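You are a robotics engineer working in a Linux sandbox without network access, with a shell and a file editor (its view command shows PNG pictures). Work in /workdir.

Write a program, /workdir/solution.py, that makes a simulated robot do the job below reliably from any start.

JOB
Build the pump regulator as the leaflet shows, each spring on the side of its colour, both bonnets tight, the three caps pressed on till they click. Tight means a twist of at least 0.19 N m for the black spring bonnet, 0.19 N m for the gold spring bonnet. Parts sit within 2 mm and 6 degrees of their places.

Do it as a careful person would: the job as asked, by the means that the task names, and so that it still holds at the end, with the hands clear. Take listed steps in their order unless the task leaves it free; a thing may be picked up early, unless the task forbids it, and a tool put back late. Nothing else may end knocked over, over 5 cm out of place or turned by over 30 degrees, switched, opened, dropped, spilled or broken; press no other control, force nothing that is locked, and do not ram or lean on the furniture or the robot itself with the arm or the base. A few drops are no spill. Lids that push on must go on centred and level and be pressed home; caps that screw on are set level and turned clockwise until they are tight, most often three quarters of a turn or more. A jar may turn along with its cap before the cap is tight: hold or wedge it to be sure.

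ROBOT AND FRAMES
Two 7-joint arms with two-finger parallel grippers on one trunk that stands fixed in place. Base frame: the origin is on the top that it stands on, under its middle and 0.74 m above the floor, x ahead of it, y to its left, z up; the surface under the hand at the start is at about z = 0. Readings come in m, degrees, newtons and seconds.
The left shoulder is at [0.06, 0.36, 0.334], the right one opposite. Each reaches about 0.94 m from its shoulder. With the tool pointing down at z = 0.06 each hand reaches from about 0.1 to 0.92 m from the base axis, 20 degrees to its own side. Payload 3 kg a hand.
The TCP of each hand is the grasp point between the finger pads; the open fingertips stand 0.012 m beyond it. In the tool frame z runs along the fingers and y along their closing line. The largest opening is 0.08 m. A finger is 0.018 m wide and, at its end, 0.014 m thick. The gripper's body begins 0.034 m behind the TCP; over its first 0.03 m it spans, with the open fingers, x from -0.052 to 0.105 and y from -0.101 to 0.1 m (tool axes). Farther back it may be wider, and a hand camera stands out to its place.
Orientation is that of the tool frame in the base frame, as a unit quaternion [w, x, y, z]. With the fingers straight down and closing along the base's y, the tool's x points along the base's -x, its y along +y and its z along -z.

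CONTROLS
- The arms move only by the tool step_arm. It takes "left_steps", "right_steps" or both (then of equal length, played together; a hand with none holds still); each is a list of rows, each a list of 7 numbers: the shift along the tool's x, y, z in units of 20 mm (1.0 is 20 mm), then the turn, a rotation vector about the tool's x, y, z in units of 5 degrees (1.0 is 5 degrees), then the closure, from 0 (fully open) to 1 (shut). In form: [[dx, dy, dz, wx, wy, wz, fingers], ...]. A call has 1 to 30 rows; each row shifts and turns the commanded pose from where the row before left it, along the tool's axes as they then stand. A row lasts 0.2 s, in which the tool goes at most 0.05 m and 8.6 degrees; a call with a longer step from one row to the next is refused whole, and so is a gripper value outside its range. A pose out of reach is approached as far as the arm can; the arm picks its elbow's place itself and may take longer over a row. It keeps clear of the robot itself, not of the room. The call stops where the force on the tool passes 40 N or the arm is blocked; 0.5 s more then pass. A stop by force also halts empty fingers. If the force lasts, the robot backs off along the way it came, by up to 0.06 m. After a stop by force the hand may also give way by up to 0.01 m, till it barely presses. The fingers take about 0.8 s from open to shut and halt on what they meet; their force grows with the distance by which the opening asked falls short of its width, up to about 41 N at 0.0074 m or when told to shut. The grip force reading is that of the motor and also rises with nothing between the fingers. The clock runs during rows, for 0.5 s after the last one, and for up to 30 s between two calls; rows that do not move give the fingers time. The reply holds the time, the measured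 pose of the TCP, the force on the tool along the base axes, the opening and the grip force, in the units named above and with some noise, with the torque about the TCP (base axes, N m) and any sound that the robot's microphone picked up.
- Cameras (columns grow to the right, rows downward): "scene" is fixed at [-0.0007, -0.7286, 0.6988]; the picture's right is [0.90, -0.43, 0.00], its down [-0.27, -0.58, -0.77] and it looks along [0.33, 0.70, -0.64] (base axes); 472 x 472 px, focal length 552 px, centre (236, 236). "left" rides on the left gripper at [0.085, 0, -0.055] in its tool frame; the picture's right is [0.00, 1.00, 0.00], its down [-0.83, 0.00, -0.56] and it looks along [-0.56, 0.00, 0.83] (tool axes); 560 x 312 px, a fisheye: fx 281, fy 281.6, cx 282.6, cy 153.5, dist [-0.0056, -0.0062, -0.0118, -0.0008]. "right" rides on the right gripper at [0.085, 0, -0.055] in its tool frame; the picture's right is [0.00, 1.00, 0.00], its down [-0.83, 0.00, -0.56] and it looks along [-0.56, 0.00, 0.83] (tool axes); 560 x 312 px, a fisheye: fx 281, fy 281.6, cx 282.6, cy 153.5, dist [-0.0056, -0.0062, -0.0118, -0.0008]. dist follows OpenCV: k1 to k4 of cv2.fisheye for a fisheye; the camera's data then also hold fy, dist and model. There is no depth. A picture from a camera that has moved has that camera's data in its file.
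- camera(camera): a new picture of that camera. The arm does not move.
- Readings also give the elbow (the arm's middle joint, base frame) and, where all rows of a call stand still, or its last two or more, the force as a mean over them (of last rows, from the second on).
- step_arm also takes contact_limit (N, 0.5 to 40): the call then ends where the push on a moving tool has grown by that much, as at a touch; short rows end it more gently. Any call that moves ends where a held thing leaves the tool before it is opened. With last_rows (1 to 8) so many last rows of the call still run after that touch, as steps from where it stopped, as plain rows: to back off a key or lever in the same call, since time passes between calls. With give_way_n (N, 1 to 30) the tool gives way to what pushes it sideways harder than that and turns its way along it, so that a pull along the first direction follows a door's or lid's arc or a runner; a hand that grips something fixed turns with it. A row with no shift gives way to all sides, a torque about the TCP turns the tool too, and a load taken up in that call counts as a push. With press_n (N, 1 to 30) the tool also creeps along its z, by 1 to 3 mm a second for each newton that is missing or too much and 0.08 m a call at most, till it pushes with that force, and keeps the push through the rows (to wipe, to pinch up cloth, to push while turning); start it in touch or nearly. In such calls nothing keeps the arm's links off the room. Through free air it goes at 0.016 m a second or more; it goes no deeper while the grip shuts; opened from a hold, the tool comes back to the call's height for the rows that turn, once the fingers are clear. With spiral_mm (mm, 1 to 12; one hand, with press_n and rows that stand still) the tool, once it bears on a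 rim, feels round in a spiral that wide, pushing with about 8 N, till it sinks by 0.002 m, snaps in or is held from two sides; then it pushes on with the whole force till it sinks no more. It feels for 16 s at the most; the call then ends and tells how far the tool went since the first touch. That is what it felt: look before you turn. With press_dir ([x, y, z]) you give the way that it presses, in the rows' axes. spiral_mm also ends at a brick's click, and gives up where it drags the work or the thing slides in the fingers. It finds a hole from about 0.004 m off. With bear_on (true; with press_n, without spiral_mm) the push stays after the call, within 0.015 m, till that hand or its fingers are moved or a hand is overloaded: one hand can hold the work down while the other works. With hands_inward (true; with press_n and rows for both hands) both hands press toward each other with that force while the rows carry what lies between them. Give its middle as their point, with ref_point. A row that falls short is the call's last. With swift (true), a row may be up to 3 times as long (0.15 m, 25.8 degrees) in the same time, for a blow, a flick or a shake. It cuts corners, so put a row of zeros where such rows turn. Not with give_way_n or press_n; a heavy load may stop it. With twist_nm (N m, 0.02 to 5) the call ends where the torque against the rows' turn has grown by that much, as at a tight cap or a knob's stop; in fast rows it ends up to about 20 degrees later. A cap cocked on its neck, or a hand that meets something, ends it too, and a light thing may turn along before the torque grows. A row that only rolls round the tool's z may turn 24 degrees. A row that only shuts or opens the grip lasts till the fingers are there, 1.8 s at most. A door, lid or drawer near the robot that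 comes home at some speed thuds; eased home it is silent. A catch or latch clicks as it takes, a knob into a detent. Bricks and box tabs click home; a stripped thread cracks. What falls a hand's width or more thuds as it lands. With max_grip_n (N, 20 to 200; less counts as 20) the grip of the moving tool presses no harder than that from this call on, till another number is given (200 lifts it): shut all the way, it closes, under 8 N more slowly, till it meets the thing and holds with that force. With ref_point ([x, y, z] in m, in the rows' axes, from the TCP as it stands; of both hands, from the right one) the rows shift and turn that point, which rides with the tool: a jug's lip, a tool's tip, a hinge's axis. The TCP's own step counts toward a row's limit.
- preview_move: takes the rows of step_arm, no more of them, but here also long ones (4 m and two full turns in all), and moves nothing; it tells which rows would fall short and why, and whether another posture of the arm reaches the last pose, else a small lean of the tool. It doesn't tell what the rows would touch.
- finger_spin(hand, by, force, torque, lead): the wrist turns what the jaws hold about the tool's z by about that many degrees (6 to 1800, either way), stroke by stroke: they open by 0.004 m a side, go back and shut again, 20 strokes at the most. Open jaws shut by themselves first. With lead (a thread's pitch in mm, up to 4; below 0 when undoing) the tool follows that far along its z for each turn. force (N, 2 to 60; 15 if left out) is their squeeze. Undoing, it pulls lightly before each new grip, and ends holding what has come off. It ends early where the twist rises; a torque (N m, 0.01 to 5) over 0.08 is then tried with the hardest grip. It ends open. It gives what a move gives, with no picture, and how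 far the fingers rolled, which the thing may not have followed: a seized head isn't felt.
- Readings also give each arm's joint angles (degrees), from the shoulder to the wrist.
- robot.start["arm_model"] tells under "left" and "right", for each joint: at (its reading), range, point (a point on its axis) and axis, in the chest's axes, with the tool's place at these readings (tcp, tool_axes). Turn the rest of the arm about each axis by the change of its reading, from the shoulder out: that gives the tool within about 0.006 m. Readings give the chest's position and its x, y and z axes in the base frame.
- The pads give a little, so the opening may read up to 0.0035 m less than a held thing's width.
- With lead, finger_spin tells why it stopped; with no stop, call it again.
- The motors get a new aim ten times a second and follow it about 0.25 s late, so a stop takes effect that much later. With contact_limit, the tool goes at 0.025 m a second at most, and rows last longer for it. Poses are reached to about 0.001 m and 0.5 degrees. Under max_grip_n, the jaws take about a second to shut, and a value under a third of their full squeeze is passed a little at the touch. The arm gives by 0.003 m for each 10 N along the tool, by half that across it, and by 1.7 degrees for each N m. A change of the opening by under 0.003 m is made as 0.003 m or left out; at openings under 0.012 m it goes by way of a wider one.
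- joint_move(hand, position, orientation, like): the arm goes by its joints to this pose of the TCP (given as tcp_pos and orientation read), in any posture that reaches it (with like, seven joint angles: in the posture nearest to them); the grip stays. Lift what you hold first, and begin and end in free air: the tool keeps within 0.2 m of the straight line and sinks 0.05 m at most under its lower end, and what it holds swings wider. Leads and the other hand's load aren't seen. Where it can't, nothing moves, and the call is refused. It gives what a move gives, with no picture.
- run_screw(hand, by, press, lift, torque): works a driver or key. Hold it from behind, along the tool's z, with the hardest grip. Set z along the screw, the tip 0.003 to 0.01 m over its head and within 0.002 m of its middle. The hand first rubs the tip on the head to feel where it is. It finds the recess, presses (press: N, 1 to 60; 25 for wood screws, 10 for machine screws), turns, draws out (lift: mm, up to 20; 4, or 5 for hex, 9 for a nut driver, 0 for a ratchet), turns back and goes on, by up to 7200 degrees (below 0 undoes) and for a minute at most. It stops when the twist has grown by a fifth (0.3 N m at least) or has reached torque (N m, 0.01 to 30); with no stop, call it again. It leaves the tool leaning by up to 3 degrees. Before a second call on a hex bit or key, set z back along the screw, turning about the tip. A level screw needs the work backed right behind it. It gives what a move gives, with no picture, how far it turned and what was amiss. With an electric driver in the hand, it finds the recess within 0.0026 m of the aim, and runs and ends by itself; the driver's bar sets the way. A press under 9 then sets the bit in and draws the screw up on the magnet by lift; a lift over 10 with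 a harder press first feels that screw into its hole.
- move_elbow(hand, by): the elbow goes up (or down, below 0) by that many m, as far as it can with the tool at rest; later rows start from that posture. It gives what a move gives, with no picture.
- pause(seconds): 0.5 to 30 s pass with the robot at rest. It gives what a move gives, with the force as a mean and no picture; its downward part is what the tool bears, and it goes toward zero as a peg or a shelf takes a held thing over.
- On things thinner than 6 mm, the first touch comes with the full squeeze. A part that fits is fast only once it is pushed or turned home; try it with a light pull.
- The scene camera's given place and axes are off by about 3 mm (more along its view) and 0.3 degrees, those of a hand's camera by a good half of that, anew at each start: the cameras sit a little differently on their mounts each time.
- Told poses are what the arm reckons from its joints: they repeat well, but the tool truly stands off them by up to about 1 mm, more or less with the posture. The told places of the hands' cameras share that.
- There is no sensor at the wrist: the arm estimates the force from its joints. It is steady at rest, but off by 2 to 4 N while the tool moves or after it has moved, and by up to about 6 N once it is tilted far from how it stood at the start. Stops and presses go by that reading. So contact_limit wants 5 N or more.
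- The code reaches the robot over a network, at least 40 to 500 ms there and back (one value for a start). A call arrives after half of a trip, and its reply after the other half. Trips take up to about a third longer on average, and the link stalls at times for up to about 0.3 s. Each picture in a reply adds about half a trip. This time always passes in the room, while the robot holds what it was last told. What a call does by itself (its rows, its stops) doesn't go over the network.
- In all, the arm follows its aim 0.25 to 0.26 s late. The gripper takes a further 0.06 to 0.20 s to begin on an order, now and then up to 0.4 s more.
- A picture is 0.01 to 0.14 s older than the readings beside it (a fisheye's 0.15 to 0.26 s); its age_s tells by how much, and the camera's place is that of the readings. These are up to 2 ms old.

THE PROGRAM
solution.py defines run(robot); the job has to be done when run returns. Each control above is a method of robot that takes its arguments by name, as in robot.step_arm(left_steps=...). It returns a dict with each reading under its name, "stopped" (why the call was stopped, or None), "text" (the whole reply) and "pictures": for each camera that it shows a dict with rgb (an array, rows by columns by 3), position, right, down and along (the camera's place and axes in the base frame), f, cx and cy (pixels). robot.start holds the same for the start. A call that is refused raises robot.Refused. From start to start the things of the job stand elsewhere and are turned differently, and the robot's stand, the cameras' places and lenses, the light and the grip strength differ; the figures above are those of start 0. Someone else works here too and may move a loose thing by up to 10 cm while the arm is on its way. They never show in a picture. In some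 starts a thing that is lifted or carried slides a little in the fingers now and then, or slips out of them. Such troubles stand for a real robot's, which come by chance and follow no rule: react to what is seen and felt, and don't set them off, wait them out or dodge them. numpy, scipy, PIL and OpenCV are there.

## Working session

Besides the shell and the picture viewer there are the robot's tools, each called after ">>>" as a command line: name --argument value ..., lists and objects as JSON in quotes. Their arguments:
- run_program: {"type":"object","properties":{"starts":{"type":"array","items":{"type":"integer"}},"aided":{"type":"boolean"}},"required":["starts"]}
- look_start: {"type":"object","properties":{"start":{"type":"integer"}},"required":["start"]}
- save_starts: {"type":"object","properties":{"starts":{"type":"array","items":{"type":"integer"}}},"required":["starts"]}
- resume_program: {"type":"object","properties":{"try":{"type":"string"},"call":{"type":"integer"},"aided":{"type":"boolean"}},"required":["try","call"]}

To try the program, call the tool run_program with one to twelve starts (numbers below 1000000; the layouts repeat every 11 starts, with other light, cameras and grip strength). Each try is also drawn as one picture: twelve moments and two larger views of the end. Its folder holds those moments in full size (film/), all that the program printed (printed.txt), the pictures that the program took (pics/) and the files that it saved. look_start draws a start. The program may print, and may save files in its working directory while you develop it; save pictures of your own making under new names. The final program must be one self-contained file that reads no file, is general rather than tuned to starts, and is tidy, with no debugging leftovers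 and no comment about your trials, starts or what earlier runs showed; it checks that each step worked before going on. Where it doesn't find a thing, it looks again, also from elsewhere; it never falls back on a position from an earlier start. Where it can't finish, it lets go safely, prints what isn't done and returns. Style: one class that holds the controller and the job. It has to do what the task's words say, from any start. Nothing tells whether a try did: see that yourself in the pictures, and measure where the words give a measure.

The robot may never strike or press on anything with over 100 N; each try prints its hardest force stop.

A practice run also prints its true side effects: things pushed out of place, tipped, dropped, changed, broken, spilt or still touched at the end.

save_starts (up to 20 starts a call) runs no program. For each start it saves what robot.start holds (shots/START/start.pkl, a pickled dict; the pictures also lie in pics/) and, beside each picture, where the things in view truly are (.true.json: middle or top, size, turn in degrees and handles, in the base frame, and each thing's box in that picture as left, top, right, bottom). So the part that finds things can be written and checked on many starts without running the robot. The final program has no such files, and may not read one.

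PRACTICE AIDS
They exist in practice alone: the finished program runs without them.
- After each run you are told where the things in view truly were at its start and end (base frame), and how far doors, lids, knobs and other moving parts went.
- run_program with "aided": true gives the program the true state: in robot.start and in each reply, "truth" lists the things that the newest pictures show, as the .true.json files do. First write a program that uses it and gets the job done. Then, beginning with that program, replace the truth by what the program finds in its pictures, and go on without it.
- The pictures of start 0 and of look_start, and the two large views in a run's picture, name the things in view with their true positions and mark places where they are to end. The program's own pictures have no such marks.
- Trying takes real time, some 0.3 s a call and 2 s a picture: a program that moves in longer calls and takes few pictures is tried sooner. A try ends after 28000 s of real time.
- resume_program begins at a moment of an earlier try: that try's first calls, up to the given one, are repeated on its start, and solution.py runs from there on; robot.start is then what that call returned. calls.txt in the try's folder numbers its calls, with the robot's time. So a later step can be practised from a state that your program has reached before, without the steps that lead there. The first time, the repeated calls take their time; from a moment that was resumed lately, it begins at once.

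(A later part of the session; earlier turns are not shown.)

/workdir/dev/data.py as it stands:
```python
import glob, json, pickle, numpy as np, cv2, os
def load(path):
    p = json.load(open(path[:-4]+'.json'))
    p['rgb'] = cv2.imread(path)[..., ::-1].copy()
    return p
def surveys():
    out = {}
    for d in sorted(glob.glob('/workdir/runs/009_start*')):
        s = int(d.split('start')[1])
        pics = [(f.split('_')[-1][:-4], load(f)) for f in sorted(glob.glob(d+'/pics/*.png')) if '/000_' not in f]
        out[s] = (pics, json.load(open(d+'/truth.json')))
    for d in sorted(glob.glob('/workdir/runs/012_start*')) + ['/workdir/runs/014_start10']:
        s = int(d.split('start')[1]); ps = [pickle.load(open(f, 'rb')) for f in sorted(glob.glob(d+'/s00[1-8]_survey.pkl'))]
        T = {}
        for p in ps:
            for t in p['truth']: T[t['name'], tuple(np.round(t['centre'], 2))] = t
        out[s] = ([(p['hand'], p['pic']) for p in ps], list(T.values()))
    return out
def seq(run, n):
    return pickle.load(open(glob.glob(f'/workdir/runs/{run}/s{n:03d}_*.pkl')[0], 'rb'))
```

```bash
cd /workdir; cat src/99_dev.py src/exp5.py build.sh dev/lg.sh dev/lab.py; ls dev runs/020_start40 | head -80
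```

```text
np.set_printoptions(precision=4, suppress=True, linewidth=200)
OWN = {}
LOG = open('log.txt', 'w')
COUNT = [0]
def log(*a):
    print(*a, file=LOG, flush=True)

def keep(self, hand, reply):
    import pickle, sys
    COUNT[0] += 1
    f = sys._getframe(2)
    tag = f.f_code.co_name
    state = {k: getattr(self, k, None) for k in ('things', 'carriers', 'body', 'leaflet', 'held', 'stack')}
    state['cameras'] = {h: {k: v for k, v in c.items() if k != 'lens'} for h, c in self.cameras.items()}
    pickle.dump(dict(pic=reply['pictures'][hand], truth=reply.get('truth'), now={k: v for k, v in self.now.items() if k not in ('pictures', 'truth', 'text')}, hand=hand, tag=tag, state=state), open('s%03d_%s.pkl' % (COUNT[0], tag), 'wb'))
    log('  [pic %d %s t=%s]' % (COUNT[0], tag, self.now['t']))
    self.truth = reply.get('truth')
    for t in self.truth or []: TRUTH.setdefault(t['name'], []).append((COUNT[0], t))

TRUTH = {}
def tell(self, *things):
    for thing in things:
        c = TRUTH.get(thing['kind'], [])[-6:]
        m = self.middle(thing)
        if c:
            n, t = min(c, key=lambda e: np.linalg.norm(m - e[1]['centre']) + 1e-3 * (COUNT[0] - e[0]))
            log('         truth', thing['kind'], self.stance(thing), m, 'err', np.round((m - t['centre']) * 1000, 1), 'tilt', t['tilt'], 'age', COUNT[0] - n)
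        else:
            log('         known', thing['kind'], self.stance(thing), m)

def state(self, hand, tag):
    log('  ', tag, self.pose(hand)[0], 'F', self.force(hand), 'T', self.now[hand + '_torque'], 'w', self.opening(hand), self.now[hand + '_grasp_force'], self.now['stopped'], 't', self.now['t'])

def run(robot):
    import pickle, collections
    now = robot.start
    robot.start = {**pickle.load(open('/workdir/shots/7/start.pkl', 'rb')), **now}
    a = Assembler(robot); a.active = 'left'
    a.carriers = [dict(centre=np.array([.23, .37, 0]), yaw=-90.)]
    heights = a.swollen(np.maximum(a.relief(), a.own), 0.002)
    foot = np.array([.146, .433, 0])
    for hand in ('left', 'right'):
        a.use(hand)
        if hand == 'left': a.retire(hand)
        res = collections.defaultdict(list)
        for yaw in range(0, 360, 20):
            for tilt in (0, 15, 30, -15, -30, -42, -55, -68):
                for roll in (0, 20, -20):
                    axes = a.frame(yaw, tilt, roll)
                    point = foot + UP * (0.0125 + a.tip_reach(tilt))
                    cloud = point + a.hand_points(0.032) @ axes.T
                    if a.depth_in(heights, cloud) > 0 or cloud[:, 2].min() < 0.002: continue
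                    r = robot.preview_move(**{hand + '_steps': a.rows(hand, [(point + 0.08 * UP + 0.08 * a.heading(30), axes), (point, axes)], 9.0, 179.0)})
                    t = r['text'].replace('\n', ' ')
                    log(hand, yaw, tilt, roll, t[:420] if 'fall short' in t else 'OK')
#!/bin/bash
# dev build: numbered sources plus optional experiment file
cd /workdir; cat $(ls src/[0-9]*.py) "$@" > solution.py; python3 -m py_compile solution.py
#!/bin/bash
# compact log view: dev/lg.sh run [from-pattern] [lines]
sed -e 's/np.float64//g; s/np.float32//g' /workdir/runs/$1/log.txt | grep -v -E '^travel|^chosen|^  try|\[pic' | awk -v p="$2" 'p=="" || $0 ~ p {f=1} f' | head -${3:-60} | cut -c1-${4:-190}
import sys, os, glob, pickle, types, time, numpy as np, cv2
sys.path.insert(0, '/workdir/dev')
from data import *
from scipy.spatial.transform import Rotation
cwd = os.getcwd(); os.chdir('/tmp')
S = types.ModuleType('S')
_src = ''.join(open(f).read() for f in sorted(glob.glob('/workdir/src/[0-9]*.py')))
open('/tmp/S_src.py', 'w').write(_src)
exec(compile(_src, '/tmp/S_src.py', 'exec'), S.__dict__)
os.chdir(cwd)
MM, UP = S.MM, S.UP
class Fake:
    def __init__(s, n=0): s.start = pickle.load(open(f'/workdir/shots/{n % 11}/start.pkl', 'rb'))
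def fresh(n=0): return S.Assembler(Fake(n))
def tool_of(pic):
    C = np.array([pic['right'], pic['down'], pic['along']]).T
    a = np.radians(34.1); M = np.array([[0, 1, 0], [-np.cos(a), 0, -np.sin(a)], [-np.sin(a), 0, np.cos(a)]]).T
    R = Rotation.from_matrix(C @ M.T).as_matrix()
    return np.array(pic['position']) - R @ [0.085, 0, -0.055], R
def mkview(a, hand, pic, now=None):
    if now is None:
        at, R = tool_of(pic); q = Rotation.from_matrix(R).as_quat()
        now = dict(a.now); now[hand + '_tcp_pos'] = at; now[hand + '_orientation'] = [q[3], *q[:3]]; now[hand + '_grip_width'] = 0.08
        other = 'left' if hand == 'right' else 'right'
        now[hand + '_joint angles'] = np.degrees(a.inverse(hand, at[None], R[None])[0][0])
        now[other + '_joint angles'] = np.degrees(a.inverse(other, np.array([[0.25, S.SIDE[other] * 0.76, 0.38]]), a.frame(np.array([0.0])))[0][0])
    a.now = now
    return a.view(hand, pic)
def sview(a, run, n):
    p = seq(run, n); v = mkview(a, p['hand'], p['pic'], p['now']); v['truth'] = p['truth']; v['tag'] = p['tag']; v['now'] = p['now']
    return v
PAL = dict(grey=(200, 200, 200), brass=(40, 120, 200), yellow=(0, 255, 255), red=(0, 0, 255), green=(0, 200, 0), blue=(255, 80, 0))
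def bgr(a, v): return v['rgb'][..., ::-1].copy()
def classes(v):
    im = sum(v['shares'][c][..., None] * np.array(p, np.float32) / 255 for c, p in PAL.items())
    im[~v['clear']] = im[~v['clear']] * 0.4 + (60, 0, 60); im[v['robot']] = im[v['robot']] * 0.5 + (0, 40, 0)
    return im.clip(0, 255).astype(np.uint8)
def draw(a, v, im, pieces, col=(255, 0, 255), sc=1, off=(0, 0)):
    pts, _ = a.rim_points(v, pieces)
    for p in (a.project(v, pts) - off + 0.5) * sc - 0.5:
        if abs(p).max() < 1e4: cv2.circle(im, tuple(np.round(p * 4).astype(int).tolist()), 3, col, -1, cv2.LINE_AA, 2)
def crop(a, v, centre, half, sc, shapes=(), text=''):
    c = np.round(a.project(v, centre)).astype(int); im = cv2.copyMakeBorder(bgr(a, v), 400, 400, 400, 400, cv2.BORDER_CONSTANT)
    c = np.clip(c, -200, [1000, 600]); o = c - half
    im = cv2.resize(im[400 + o[1]:400 + o[1] + 2 * half, 400 + o[0]:400 + o[0] + 2 * half], None, fx=sc, fy=sc, interpolation=cv2.INTER_CUBIC)
    for pieces, col in shapes: draw(a, v, im, pieces, col, sc, o)
    im = cv2.rotate(im, cv2.ROTATE_180); cv2.putText(im, text, (2, 12), 0, 0.42, (255, 255, 255), 1)
    return im
def sheet(ims, cols, path='/tmp/a.png'):
    H = max(i.shape[0] for i in ims); W = max(i.shape[1] for i in ims)
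    out = np.zeros(((len(ims) + cols - 1) // cols * H, cols * W, 3), np.uint8)
    for k, im in enumerate(ims): out[k // cols * H:k // cols * H + im.shape[0], k % cols * W:k % cols * W + im.shape[1]] = im
    cv2.imwrite(path, out)

def run18(s):
    a = fresh(s); vs = []; T = {}
    for n in range(1, 29):
        try: v = sview(a, f'018_start{s}', n)
        except Exception: break
        v['n'] = (n - 1) % 14; vs.append(v)
        for t in v['truth']: T[t['name'], tuple(np.round(t['centre'], 2))] = t
    y = [t for t in T.values() if t['name'] == 'right spool carrier'][0]['centre'][1] - 0.24
    return a, vs, list(T.values()), np.array([0.32, round(y, 2), 0])

def restore(run, n, a=None):
    """Assembler and view as they were at picture n of a run of the real job."""
    p = seq(run, n); s = int(run.split('start')[1])
    if a is None: a = fresh(s)
    st = p['state']
    for h in st['cameras']:
        a.cameras[h] = {**({'lens': a.cameras[h]['lens']} if 'lens' in a.cameras[h] else {}), **st['cameras'][h]}
    for k in ('things', 'carriers', 'body', 'leaflet', 'held'): setattr(a, k, st[k])
    a.active = p['hand']
    v = mkview(a, p['hand'], p['pic'], p['now']); v['truth'] = p['truth']; v['tag'] = p['tag']; v['n'] = n
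    return a, v
def tags(run): return [(int(os.path.basename(f)[1:4]), os.path.basename(f)[5:-4]) for f in sorted(glob.glob(f'/workdir/runs/{run}/s*.pkl'))]
dev:
base.py
cal.py
cam.py
data.py
fake.py
kin.py
lab.py
lay.py
lg.sh
mont.py
pm.py
prep.py
ranks.py
survey_script.py
sv.py
t_detect.py
t_grey.py
t_grey2.py
t_slide.py
t_tri.py

runs/020_start40:
calls.txt
film
film.png
log.txt
pics
printed.txt
s001_views_from.pkl
s002_views_from.pkl
s003_views_from.pkl
s004_views_from.pkl
s005_views_from.pkl
s006_views_from.pkl
s007_views_from.pkl
s008_views_from.pkl
s009_views_from.pkl
s010_views_from.pkl
s011_views_from.pkl
s012_views_from.pkl
s013_views_from.pkl
s014_views_from.pkl
s015_views_from.pkl
s016_views_from.pkl
s017_views_from.pkl
s018_views_from.pkl
s019_views_from.pkl
s020_views_from.pkl
s021_views_from.pkl
s022_views_from.pkl
s023_views_from.pkl
s024_views_from.pkl
s025_pick.pkl
s026_pick.pkl
s027_take_in.pkl
s028_lifted.pkl
s029_set_down.pkl
s030_pick.pkl
s031_pick.pkl
s032_take_in.pkl
s033_lifted.pkl
s034_present.pkl
s035_in_place.pkl
solution.py
```

View /workdir/runs/020_start40/film.png

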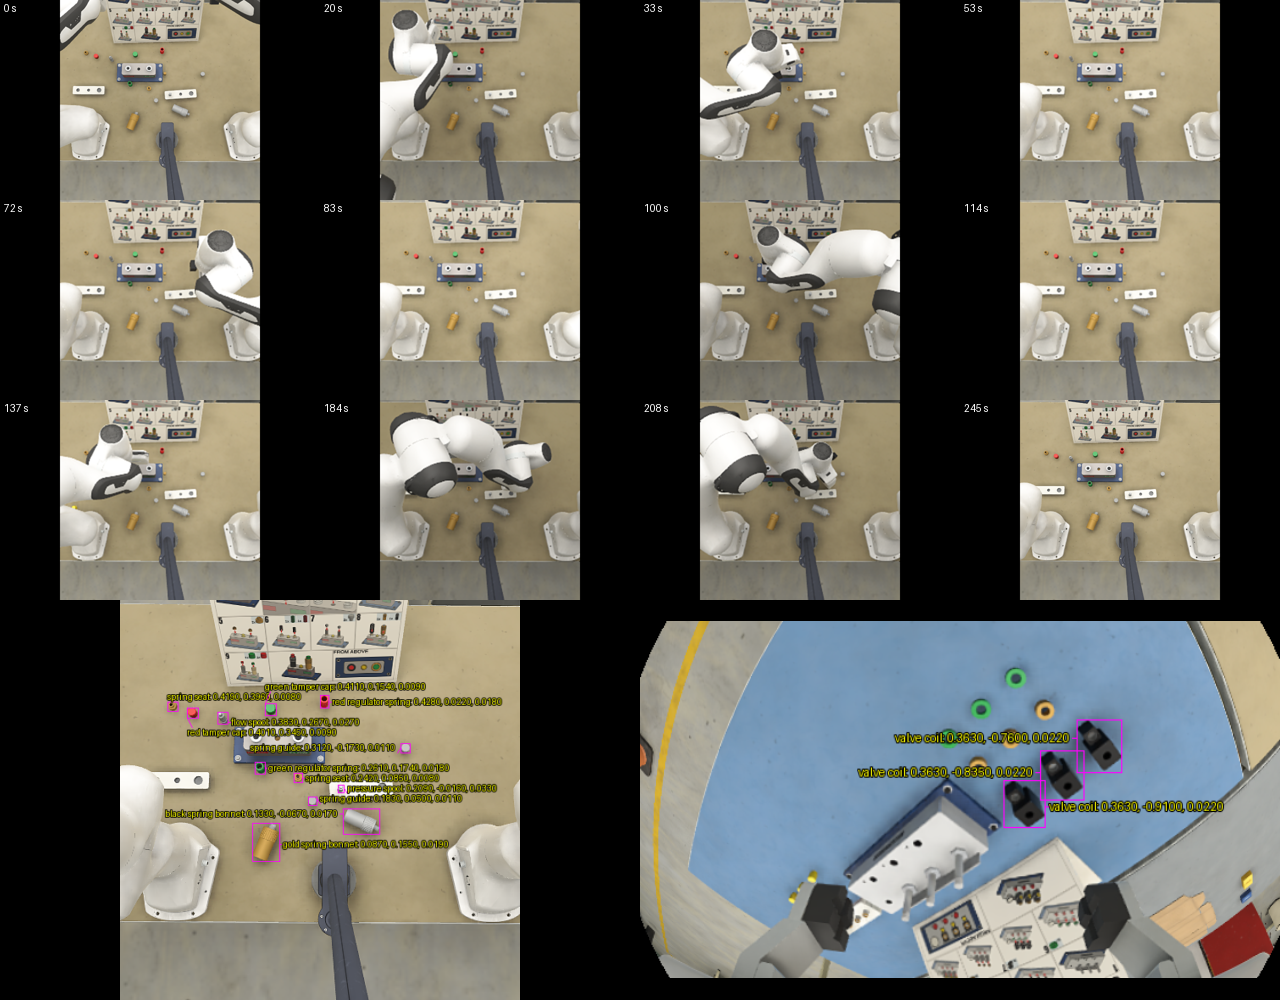

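```bash
cd /workdir; sed -e 's/np.float64//g' runs/020_start40/log.txt | awk '/===== \(.jet cap/{f=1} f' | cut -c1-260 | head -80; ls shots/7 shots/7/pics; python3 -c "
import json
for t in json.load(open('shots/7/pics/000_scene.true.json')): print(t)
" | cut -c1-220
```

```text
===== ('jet cap', 0, 68, 59, 59) 236.9
  try 17.3 left [0.1477 0.4356 0.0271] [ 40 -50   0] 0.04 ((0.007), (0.0), 2)
   preview 13 left hand would fall short: row 13 (row 13: the arm would meet the robot's body; short by 0.022 m and 0.0 degrees; no clear postur
  try 19.1 left [0.1472 0.4361 0.0271] [ 50 -50   0] 0.04 ((0.004), (0.0), 2)
   preview 13 left hand would fall short: row 13 (row 13: the arm would meet the robot's body; short by 0.022 m and 0.0 degrees; no clear postur
  try 19.6 left [0.1466 0.4365 0.0271] [ 60 -50   0] 0.04 ((0.004), (0.0), 1)
   preview 13 left hand would fall short: row 13 (row 13: the arm would meet the robot's body; short by 0.024 m and 0.0 degrees; no clear postur
  try 25.7 left [0.1481 0.4351 0.0271] [ 30 -50   0] 0.04 ((0.004), (0.0), 2)
   preview 13 left hand would fall short: row 13 (row 13: the arm would meet the robot's body; short by 0.024 m and 0.0 degrees; no clear postur
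travel left [0.44 0.44 0.36] [-0.  0.  0.] top 0.36 miss 0.0014 None [10.4, -31.5, -20.0, 143.7, -11.2, 66.6, -2.1]
swing left [-78.4, -13.9, -0.7, 126.9, -0.1, 66.8, -33.9] None 244.6
END 244.6
shots/7:
pics
start.pkl

shots/7/pics:
000_left.json
000_left.png
000_left.true.json
000_right.json
000_right.png
000_right.true.json
000_scene.json
000_scene.png
000_scene.true.json
time_s
things
```

```bash
cd /workdir; for r in 019_start36 019_start37 020_start38 020_start39 020_start41; do echo "#### $r"; sed -e 's/np.float64//g' runs/$r/log.txt | grep -E -B3 'LOST|UPSET' | grep -v -E '^chosen|\[pic' | cut -c1-170; done | head -150
```

```text
#### 019_start36
  try 4.3 right [0.296  0.2591 0.046 ] [50  0  0] 0.031 ((0.016), (0.0), 56)
travel right [0.296  0.2591 0.106 ] [50.  0.  0.] top 0.379 miss 0.2859 None [163.6, -72.9, -89.3, 101.0, -72.8, 87.2, 49.2]
UPSET the hand did not get there
--
   sits red tamper cap still 0.88 free 0.88 [ 0.  -0.2 -0.5] -0.1 w 0.0202 0.0202
         truth red tamper cap upright [0.4142 0.2756 0.0443] err [1.2 0.6 0.3] tilt 0 age 0
   set down -0.0 [0.4141 0.2748 0.0171] F [-2.3 -0.6  2.3] T [0.06, -0.23, 0.06] w 0.0202 39.0 stopped in row 8 (left hand): the force on the tool changed by as much as w
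UPSET a neighbour was in the way
--
  try 4.3 right [0.296  0.2591 0.046 ] [50  0  0] 0.031 ((0.016), (0.0), 56)
travel right [0.296  0.2591 0.106 ] [50.  0.  0.] top 0.378 miss 0.2844 None [163.5, -68.4, -92.2, 101.8, -69.4, 83.5, 48.5]
UPSET the hand did not get there
--
   sits red tamper cap still 0.88 free 0.88 [ 0.  -0.4 -0.1] 0.2 w 0.0202 0.0202
         truth red tamper cap upright [0.4155 0.2754 0.0433] err [ 1.5  0.4 -0.7] tilt 0 age 0
   set down 0.2 [0.4149 0.2742 0.0165] F [-2.1  1.1  2.7] T [-0.18, -0.24, 0.01] w 0.0202 38.6 stopped in row 8 (left hand): the force on the tool changed by as much as w
UPSET a neighbour was in the way
--
  try 4.3 right [0.296  0.2591 0.046 ] [50  0  0] 0.031 ((0.016), (0.0), 56)
travel right [0.296  0.2591 0.106 ] [50.  0.  0.] top 0.379 miss 0.2807 None [163.7, -71.7, -90.2, 101.8, -72.4, 85.8, 49.0]
UPSET the hand did not get there
--
   sits red tamper cap still 0.88 free 0.89 [-0.  -0.1 -0.7] 0.2 w 0.0202 0.0198
         truth red tamper cap upright [0.4151 0.275  0.0442] err [1.1 0.  0.2] tilt 0 age 0
   set down -0.3 [0.4143 0.2755 0.0163] F [-2.5  0.8  0.5] T [-0.09, -0.22, -0.03] w 0.0198 39.3 stopped in row 8 (left hand): the force on the tool changed by as much as
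UPSET a neighbour was in the way
--
  try 4.3 right [0.296  0.2591 0.046 ] [50  0  0] 0.031 ((0.016), (0.0), 56)
travel right [0.296  0.2591 0.106 ] [50.  0.  0.] top 0.381 miss 0.2861 None [163.9, -69.9, -91.5, 100.9, -70.7, 85.3, 48.4]
UPSET the hand did not get there
--
   sits red tamper cap still 0.87 free 0.88 [-0.  -0.2 -0.9] -0.0 w 0.0198 0.0198
         truth red tamper cap upright [0.4155 0.2747 0.0438] err [ 1.5  0.7 -0.2] tilt 0 age 0
   set down 0.1 [0.4138 0.2746 0.0179] F [-1.8  0.3  1.2] T [0.05, -0.17, 0.04] w 0.0198 38.6 stopped in row 8 (left hand): the force on the tool changed by as much as wa
UPSET a neighbour was in the way
--
  try 4.3 right [0.296  0.2591 0.046 ] [50  0  0] 0.031 ((0.016), (0.0), 56)
travel right [0.296  0.2591 0.106 ] [50.  0.  0.] top 0.373 miss 0.2844 None [163.8, -69.7, -91.5, 101.2, -70.6, 84.9, 48.6]
UPSET the hand did not get there
--
   sits red tamper cap still 0.88 free 0.88 [ 0.  -0.3 -0.2] 1.4 w 0.0202 0.0202
         truth red tamper cap upright [0.4145 0.2747 0.0446] err [ 1.5  0.7 -0.4] tilt 0 age 0
   set down -0.0 [0.4158 0.2753 0.0168] F [0.1 0.4 4.6] T [0.02, -0.02, 0.0] w 0.0202 38.7 stopped in row 8 (left hand): the force on the tool changed by as much as was a
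UPSET a neighbour was in the way
--
  try 4.3 right [0.296  0.2591 0.046 ] [50  0  0] 0.031 ((0.016), (0.0), 56)
travel right [0.296  0.2591 0.106 ] [50.  0.  0.] top 0.379 miss 0.2816 None [163.9, -68.7, -92.3, 101.5, -69.7, 83.8, 48.4]
UPSET the hand did not get there
--
   sits red tamper cap still 0.88 free 0.88 [ 0.   0.1 -0.2] 0.3 w 0.0202 0.0202
         truth red tamper cap upright [0.4156 0.2743 0.0442] err [0.6 0.3 0.2] tilt 0 age 0
   set down 0.4 [0.4149 0.275  0.0175] F [-2.7 -0.4  1.6] T [0.05, -0.28, 0.0] w 0.0202 38.4 stopped in row 8 (left hand): the force on the tool changed by as much as was
UPSET a neighbour was in the way
#### 019_start37
   sits jet cap still 0.87 free 0.88 [ 0.   0.  -0.7] -1.6 w 0.0166 0.0166
         truth jet cap upright [0.4152 0.2754 0.0465] err [ 2.2 -0.6 -0.5] tilt 6 age 0
   set down -0.4 [0.4149 0.2752 0.026 ] F [-0.8  0.7  3. ] T [-0.05, -0.07, 0.15] w 0.0166 39.1 stopped in row 8 (left hand): the force on the tool changed by as much as 
UPSET the part has slid in the fingers
--
   confirm jet cap fit 0.99 seen 1.0 edges 0.89 [-3.1  0.   0. ]
         truth jet cap upright [0.412  0.2748 0.0115] err [-0.  -0.2 -0.5] tilt 0 age 0
UPSET the part lies a little elsewhere
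--
  try 3.9 right [0.412  0.2748 0.0245] [0 0 0] 0.04 ((0.016), (0.0), 43)
travel right [0.412  0.2748 0.0845] [-0.  0.  0.] top 0.383 miss 0.3742 None [163.5, -65.1, -90.8, 84.0, -65.2, 91.5, 75.8]
UPSET the hand did not get there
--
   sits jet cap still 0.88 free 0.89 [ 0.  -0.2 -0.4] -1.5 w 0.0166 0.0166
         truth jet cap upright [0.4157 0.2762 0.046 ] err [ 1.7 -0.8 -1. ] tilt 5 age 0
   set down -0.7 [0.4147 0.2753 0.0246] F [-1.7  1.9 -0.3] T [-0.01, 0.03, 0.09] w 0.0166 39.2 stopped in row 9 (left hand): the force on the tool changed by as much as w
UPSET the part has slid in the fingers
--
  try 7.2 left [0.3196 0.1299 0.0952] [0. 0. 0.] 0.0286 ((0.016), (0.0), 8)
   heard thud
LOST jet cap [0.3468 0.159  0.127 ] stopped in row 8 (left hand): the held thing left the tool; the commanded pose is now the measured one
UPSET the part has slipped out
--
   confirm jet cap fit 0.89 seen 0.51 edges 0.62 [ 0.2 -0.1  0. ]
         truth jet cap upright [0.4607 0.1823 0.0115] err [ 1.7 -0.7 -2.5] tilt 157 age 0
   shut [0.4611 0.1824 0.0246] F [-0.6  1.9 -0.3] T [0.06, 0.03, 0.1] w 0.0224 39.1 None t 415.4
UPSET the grasp missed
--
travel left [0.4576 0.1815 0.0845] [-0.  0.  0.] top 0.181 miss 0.0005 None [39.4, 12.0, -13.7, 149.1, 9.0, 19.4, 17.8]
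      review jet cap 0.16 fit -0.97 seen 0.64 [6.  2.5 0. ]
UPSET something has been moved
--
   confirm jet cap fit 0.9 seen 0.94 edges 0.53 [-0.7  0.5  0. ]
         truth jet cap upright [0.4416 0.2605 0.0115] err [-1.4  0.5 -0.5] tilt 180 age 0
   shut [0.4418 0.2607 0.025 ] F [-1.3  1.5 -0.5] T [-0.29, 0.06, 0.0] w 0.0218 38.7 None t 470.2
UPSET the grasp missed
--
   confirm jet cap fit 0.9 seen 0.94 edges 0.54 [-0.7  0.1  0. ]
         truth jet cap upright [0.4415 0.2598 0.0115] err [-1.5 -0.2 -0.5] tilt 180 age 0
   shut [0.4422 0.26   0.025 ] F [-0.5  2.6  0.9] T [-0.24, 0.03, 0.02] w 0.0224 39.3 None t 538.0
UPSET the grasp missed
--
  try 6.3 right [0.4415 0.2598 0.0283] [ 0 27  0] 0.04 ((0.016), (0.0), 31)
travel right [0.4415 0.2598 0.0883] [-0. 27.  0.] top 0.383 miss 0.3194 None [163.7, -60.5, -91.9, 96.3, -84.3, 83.4, 86.9]
UPSET the hand did not get there
--
   take in [-4.4  0.   4. ] [-4.3  0.4  4.1] edges 0.88
  try 6.7 left [0.4546 0.4834 0.0162] [210.  32.   0.] 0.038 ((0.016), (0.0), 34)
LOST jet cap [0.464  0.3637 0.1095] stopped in row 6 (left hand): the held thing left the tool; the commanded pose is now the measured one
UPSET the part has slipped out
--
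  try 5.2 right [0.3529 0.224  0.0425] [40  0  0] 0.04 ((0.016), (0.0), 57)
travel right [0.3529 0.224  0.1025] [40.  0.  0.] top 0.377 miss 0.2107 None [163.7, -75.7, -90.4, 102.7, -76.4, 86.6, 56.1]
UPSET the hand did not get there
#### 020_start38
         truth spring seat upright [0.2125 0.0379 0.0075] err [ 0.5 -0.1 -0.5] tilt 0 age 0
      review spring seat 0.12 fit -0.99 seen 1.0 [-5.5 -2.   0. ]
UPSET something has been moved
--
   confirm spring seat fit 0.96 seen 0.95 edges 0.83 [1.5 2.8 0. ]
         truth spring seat upright [ 0.1672 -0.0724  0.0075] err [ 1.2  0.6 -0.5] tilt 0 age 0
UPSET the part lies a little elsewhere
--
   sits red tamper cap plain 0.84 [ 0.3 -0.6 -1.7] free 0.84 [ 0.3 -0.6 -1.4] 2.2 w 0.0201 0.0201
         truth red tamper cap upright [0.3644 0.2007 0.0443] err [-0.6 -0.3  3.3] tilt 1 age 0
   set down 3.4 [0.366  0.2008 0.0196] F [-2.4 -0.7  2.4] T [0.2, -0.31, 0.23] w 0.0201 30.9 stopped in row 7 (right hand): the force on the tool changed by as much as wa
UPSET the part did not go in
#### 020_start39
   sits jet cap plain 0.87 [-0.   0.1 -0.2] free 0.87 [-0.   0.1 -0. ] 0.7 w 0.017 0.017
         truth jet cap upright [ 0.4157 -0.0253  0.0465] err [ 1.7 -0.3  0.5] tilt 8 age 0
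   set down 0.6 [ 0.4144 -0.0244  0.0249] F [-0.5 -0.3  0.4] T [-0.03, -0.12, 0.0] w 0.017 20.1 stopped in row 7 (left hand): the force on the tool changed by as much as 
UPSET the part has slid in the fingers
--
   confirm spring guide fit 0.96 seen 0.98 edges 0.69 [-0.   0.2  0. ]
         truth spring guide upright [ 0.2976 -0.1592  0.0105] err [ 1.6 -0.2 -0.5] tilt 0 age 0
   shut [ 0.2976 -0.1595  0.0249] F [ 1.3 -1.6  1.1] T [0.04, 0.12, -0.09] w 0.0 15.5 None t 616.0
UPSET the grasp missed
--
   elbow [-39.2, -9.7, 73.5, 170.0, 97.8, 24.3, -118.5] 717.3 [ 0.0008 -0.0001 -0.0005]
      review spring guide 0.14 fit 0.08 seen 0.97 [6. 4. 0.]
UPSET something has been moved
--
         truth spring guide lying [ 0.3281 -0.2189  0.0695] err [ 0.1 -1.9  0.5] tilt 69 age 0
  try 5.0 left [ 0.3188 -0.2066  0.0194] [120.  36.   0.] 0.036000000000000004 ((0.016), (0.0), 33)
LOST spring guide [ 0.3227 -0.2167  0.0695] stopped in row 14 (left hand): the held thing left the tool; the commanded pose is now the measured one
UPSET the part has slipped out
--
         truth spring guide inverted [ 0.2477 -0.2443  0.0105] err [-80.3 -27.3   1.5] tilt 69 age 6
   shut [ 0.2475 -0.2446  0.0165] F [ 1.8 -1.7  1. ] T [-0.01, -0.02, -0.17] w 0.02 19.6 None t 855.6
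LOST spring guide [ 0.2483 -0.244   0.0678] stopped in row 6 (left hand): the held thing left the tool; the commanded pose is now the measured one
UPSET the part has slipped out
--
      review spring guide 0.13 fit 0.44 seen 0.98 [6. 6. 0.]
   confirm spring guide fit 0.44 seen 0.98 edges 0.73 [ 7.9 10.6  0. ]
         truth spring guide lying [ 0.2481 -0.2388  0.0094] err [ 1.1 -0.8  0.4] tilt 69 age 0
```

```bash
cd /workdir; for r in 019_start36 019_start37 020_start38 020_start39 020_start41; do echo "#### $r"; sed -e 's/np.float64//g' runs/$r/log.txt | grep -E 'in place|   jet' | cut -c1-100; done; cat runs/020_start38/printed.txt | head -30
```

```text
#### 019_start36
   jet 0.607004087217991
   in place jet cap [0.  0.2 0.7] 0.89
   in place pressure spool [-0.   0.   0.5] 0.44
#### 019_start37
   jet 0.6218015575024336
#### 020_start38
   jet 0.6333055207898762
   in place jet cap [ 0.  -0.   0.9] 0.9
   in place pressure spool [ 0.  -0.3 -2. ] 0.46
   in place flow spool [ 0.  -0.1 -3.5] 0.43
   in place spring seat [-0.  -0.1  0.6] 0.79
   in place spring seat [-0.  -0.4  1.4] 0.8
   in place red regulator spring [ 0.  -0.8  1.9] 0.89
   in place green regulator spring [-0.  -0.1  2. ] 0.88
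   in place spring guide [ 0.  -0.6  0.8] 0.59
   in place spring guide [-0.  -0.1  1.7] 0.59
   in place black spring bonnet [ 0.3 -0.2 -1.1] 0.55
   in place gold spring bonnet [ 0.1 -0.1 -1. ] 0.55
   in place red tamper cap [ 0.  -0.   1.2] 0.86
   in place green tamper cap [ 0.  -0.1  0.9] 0.86
#### 020_start39
   jet 0.5816739288307915
   in place jet cap [-0.   0.1  0.3] 0.91
   in place pressure spool [ 0.  -0.3 -0.5] 0.46
   in place flow spool [-0.   0.4  3.8] 0.4
   in place spring seat [0.  0.8 1.1] 0.81
   in place spring seat [-0.   0.3  0.8] 0.71
   in place red regulator spring [-0.  -0.1  1.4] 0.91
   in place green regulator spring [ 0.  -0.7  1. ] 0.9
   in place spring guide [-0.   0.2  1.6] 0.63
   in place spring guide [ 0.  -0.   0.5] 0.63
   in place black spring bonnet [-0.2  0.1 -0.9] 0.49
   in place gold spring bonnet [-0.1  0.  -1.2] 0.6
   in place red tamper cap [-0.  -0.   0.6] 0.88
   in place green tamper cap [ 0.  -0.   0.8] 0.88
#### 020_start41
   jet 0.6505596081880421
   in place jet cap [0.  0.1 0.4] 0.91
   in place pressure spool [-0.   0.   0.9] 0.55
   in place flow spool [-0.   0.5  4.6] 0.35
   in place spring seat [-0.   0.   0.9] 0.82
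   in place spring seat [-0.   0.2  0.9] 0.79
   in place red regulator spring [0.  0.5 1.6] 0.9
   in place green regulator spring [-0.  -0.6  2.5] 0.89
   in place spring guide [-0.   0.3  1.4] 0.6
   in place spring guide [ 0.  -0.5  0.7] 0.56
   in place black spring bonnet [ 0.2 -0.2 -0.8] 0.5
   in place gold spring bonnet [ 0.1 -0.1 -1. ] 0.59
   in place red tamper cap [-0.   0.1  0.8] 0.87
   in place green tamper cap [-0.  -0.   0.9] 0.89
```

```bash
cd /workdir; sed -e 's/np.float64//g' runs/020_start39/log.txt | grep -E '=====|LOST|UPSET|look round|set down|shut|heard thud' | cut -c1-150 | head -120
```

```text
===== ('damping jet', 0, 68, 60, 39) 150.2
   shut [0.2376 0.1518 0.0242] F [-0.9 -2.7  4.5] T [0.08, 0.19, 0.18] w 0.0118 20.1 None t 202.2
   set down 0.1 [0.1858 0.1499 0.0243] F [-0.4 -3.5  1.8] T [0.15, 0.09, 0.27] w 0.0118 20.2 stopped in row 7 (right hand): the force on the tool chan
   shut [0.1903 0.1506 0.0207] F [ 1.  -1.9  0.3] T [0.02, 0.16, 0.03] w 0.0118 19.8 None t 233.0
===== ('jet cap', 0, 68, 59, 59) 253.3
   shut [ 0.2069 -0.2476  0.0245] F [ 1.  -1.5  0.3] T [0.15, 0.08, -0.05] w 0.017 19.8 None t 285.4
   set down 0.6 [ 0.4144 -0.0244  0.0249] F [-0.5 -0.3  0.4] T [-0.03, -0.12, 0.0] w 0.017 20.1 stopped in row 7 (left hand): the force on the tool ch
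UPSET the part has slid in the fingers
   shut [ 0.4115 -0.0245  0.0239] F [ 1.2 -0.8  2. ] T [-0.03, 0.05, -0.01] w 0.017 19.8 None t 325.9
===== ('pressure spool', 1, 78, 47, 35) 350.8
   shut [ 0.2452 -0.0324  0.0521] F [-0.2 -2.4 -0.2] T [0.31, -0.16, -0.02] w 0.0111 20.0 None t 364.1
===== ('flow spool', -1, 78, 47, 35) 387.9
   shut [0.2232 0.1057 0.0458] F [ 0.  -2.4  1.7] T [0.17, -0.05, 0.02] w 0.0141 20.1 None t 417.5
===== ('spring seat', 1, 88, 78, 78) 435.7
   shut [ 0.1856 -0.0463  0.014 ] F [ 0.1 -0.9  0.4] T [0.1, -0.09, -0.06] w 0.02 20.0 None t 465.2
===== ('spring seat', -1, 88, 78, 78) 494.0
   shut [0.245  0.0396 0.0133] F [ 0.7 -2.5  0.5] T [0.23, 0.06, -0.05] w 0.0204 19.5 None t 514.2
===== ('red regulator spring', 1, 93, 87, 87) 537.2
   shut [ 0.4751 -0.2248  0.0293] F [ 1.3 -2.3  0.6] T [0.15, 0.08, -0.04] w 0.02 20.2 None t 552.8
===== ('green regulator spring', -1, 93, 87, 87) 571.5
   shut [0.4271 0.322  0.0302] F [ 1.7 -2.   0.6] T [0.1, 0.06, -0.08] w 0.02 20.0 None t 584.1
===== ('spring guide', 1, 123, 111, 111) 601.5
   shut [ 0.2976 -0.1595  0.0249] F [ 1.3 -1.6  1.1] T [0.04, 0.12, -0.09] w 0.0 15.5 None t 616.0
UPSET the grasp missed
look round [ 0.2976 -0.1592  0.0105]
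   shut [ 0.2413 -0.1886  0.0159] F [ 0.2 -1.1  1.1] T [0.13, -0.04, -0.1] w 0.02 20.4 None t 667.8
   set down -1.0 [ 0.3183 -0.2208  0.0152] F [ 0.  -2.   1.9] T [0.2, -0.23, -0.03] w 0.02 20.3 stopped in row 9 (left hand): the force on the tool ch
UPSET something has been moved
look round [ 0.3158 -0.2251  0.0094]
   shut [ 0.327  -0.2246  0.0175] F [ 0.3 -1.2  1.9] T [-0.07, -0.03, -0.06] w 0.02 19.9 None t 782.5
LOST spring guide [ 0.3227 -0.2167  0.0695] stopped in row 14 (left hand): the held thing left the tool; the commanded pose is now the measured one
UPSET the part has slipped out
look round [ 0.3227 -0.2167  0.0695]
   shut [ 0.2475 -0.2446  0.0165] F [ 1.8 -1.7  1. ] T [-0.01, -0.02, -0.17] w 0.02 19.6 None t 855.6
LOST spring guide [ 0.2483 -0.244   0.0678] stopped in row 6 (left hand): the held thing left the tool; the commanded pose is now the measured one
UPSET the part has slipped out
look round [ 0.2483 -0.244   0.0678]
   shut [ 0.2479 -0.2419  0.016 ] F [ 1.2 -1.9  0.6] T [0.05, -0.03, -0.24] w 0.02 20.1 None t 908.7
   set down 1.2 [ 0.2447 -0.2468  0.0168] F [ 0.6 -1.   0.4] T [-0.05, 0.09, -0.17] w 0.02 20.1 stopped in row 8 (left hand): the force on the tool ch
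   shut [0.2919 0.5017 0.0265] F [ 0.5 -2.6  0.7] T [0.28, -0.07, -0.04] w 0.02 20.0 None t 954.0
   set down 0.6 [0.3889 0.4241 0.0264] F [ 1.4 -1.8  1.3] T [-0.02, -0.09, -0.06] w 0.02 20.5 stopped in row 7 (left hand): the force on the tool chan
   shut [0.3891 0.4235 0.0247] F [ 0.6 -0.9  1.1] T [0.03, -0.06, -0.14] w 0.02 19.8 None t 989.5
===== ('spring guide', -1, 123, 111, 111) 1012.4
UPSET something has been moved
look round [ 0.2402 -0.2493  0.0094]
UPSET the part lies a little elsewhere
UPSET the part lies a little elsewhere
   shut [ 0.2439 -0.2395  0.0145] F [ 1.  -1.4  1.9] T [0.0, -0.04, -0.23] w 0.02 19.9 None t 1101.9
   set down 0.0 [ 0.246  -0.2535  0.0143] F [ 1.1 -1.2  1. ] T [0.09, 0.02, -0.16] w 0.02 20.7 stopped in row 9 (left hand): the force on the tool cha
   shut [ 0.2455 -0.2531  0.0174] F [-0.2 -1.8  0.7] T [0.05, -0.05, -0.14] w 0.02 20.0 None t 1136.2
   set down 0.3 [ 0.2456 -0.2505  0.0192] F [ 0.7 -0.7  2.8] T [-0.09, -0.28, -0.17] w 0.02 20.3 stopped in row 8 (left hand): the force on the tool c
   shut [ 0.2394 -0.2511  0.0247] F [ 0.2 -1.3  0.1] T [0.01, -0.14, -0.11] w 0.02 19.4 None t 1174.1
LOST spring guide [ 0.2677 -0.2009  0.1089] stopped in row 4 (left hand): the held thing left the tool; the commanded pose is now the measured one
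UPSET the part has slipped out
look round [ 0.2677 -0.2009  0.1089]
   shut [ 0.2724 -0.2474  0.0167] F [ 0.9 -1.2  0.7] T [0.01, -0.04, -0.08] w 0.02 19.4 None t 1224.8
   set down 2.0 [ 0.2672 -0.2297  0.0207] F [-0.8 -1.5  2.1] T [0.11, -0.01, -0.22] w 0.02 19.3 stopped in row 8 (left hand): the force on the tool ch
   shut [ 0.2657 -0.2256  0.0248] F [-0.3 -1.9  1. ] T [0.08, -0.05, -0.01] w 0.02 20.3 None t 1271.5
===== ('black spring bonnet', 1, 132, 73, 67) 1292.0
   shut [ 0.3556 -0.0964  0.0172] F [ 0.3 -1.1  2.4] T [-0.07, -0.1, -0.08] w 0.0352 20.0 None t 1306.3
   set down 1.5 [ 0.3406 -0.0767  0.0594] F [ 1.8 -1.3  2. ] T [-0.01, -0.06, -0.12] w 0.0348 19.6 stopped in row 6 (left hand): the force on the tool
   shut [ 0.3399 -0.0772  0.0637] F [ 0.1 -1.2  1.4] T [0.02, -0.08, -0.02] w 0.0348 19.8 None t 1349.1
===== ('gold spring bonnet', -1, 132, 73, 67) 1481.7
   shut [0.405  0.1039 0.0432] F [ 0.3 -0.9  1.8] T [-0.03, -0.01, 0.0] w 0.0718 19.9 None t 1494.2
   set down 0.5 [ 0.3566 -0.0682  0.0424] F [ 0.6 -1.8 -0.6] T [0.09, -0.13, 0.02] w 0.0718 19.3 stopped in row 7 (left hand): the force on the tool c
   shut [ 0.3672 -0.0904  0.0199] F [ 1.  -1.   1.6] T [-0.12, -0.01, -0.02] w 0.0385 20.2 None t 1522.6
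   set down 1.1 [ 0.3652 -0.0751  0.0584] F [ 0.1 -0.6 -0.9] T [-0.16, -0.07, -0.17] w 0.0385 20.2 stopped in row 7 (left hand): the force on the tool
   shut [ 0.3653 -0.0753  0.0642] F [-0.1 -1.8  1.3] T [0.17, -0.05, -0.19] w 0.0389 19.9 None t 1567.1
===== ('red tamper cap', 1, 151, 139, 139) 1697.0
   shut [0.4076 0.4802 0.017 ] F [-1.1 -2.3  1.9] T [0.21, -0.23, 0.06] w 0.0204 20.4 None t 1715.9
   set down 2.6 [0.4153 0.2749 0.019 ] F [-2.9 -1.1  7.1] T [0.07, -0.13, -0.07] w 0.0204 20.2 stopped in row 5 (left hand): the force on the tool cha
UPSET the part did not go in
   shut [0.4169 0.2749 0.0173] F [ 0.  -0.6  1.6] T [0.06, -0.1, 0.01] w 0.0204 20.1 None t 1778.1
LOST red tamper cap [0.4162 0.2749 0.0634] stopped in row 5 (left hand): the held thing left the tool; the commanded pose is now the measured one
UPSET the part has slipped out
look round [0.4162 0.2749 0.0634]
   shut [0.4203 0.2674 0.0164] F [-1.9 -1.3  2.1] T [0.11, -0.08, 0.05] w 0.0204 20.2 None t 1846.8
LOST red tamper cap [0.4199 0.2666 0.0733] stopped in row 6 (right hand): the held thing left the tool; the commanded pose is now the measured one
UPSET the part has slipped out
look round [0.4199 0.2666 0.0733]
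   shut [0.4256 0.2676 0.017 ] F [ 1.  -0.9  1.7] T [0.08, 0.14, -0.13] w 0.0204 19.9 None t 1885.7
===== ('green tamper cap', -1, 151, 139, 139) 1907.0
   shut [0.1051 0.0065 0.0204] F [ 2.4  0.3 -1.3] T [0.0, 0.49, -0.04] w 0.0237 19.8 None t 1924.8
   set down -0.0 [0.1399 0.0256 0.0204] F [1.4 0.4 1.6] T [-0.01, 0.19, 0.01] w 0.0237 20.2 stopped in row 9 (right hand): the force on the tool chang
   shut [0.1403 0.0269 0.0175] F [ 0.3 -0.3 -0.5] T [0.01, 0.29, 0.17] w 0.0237 20.3 None t 1955.5
```

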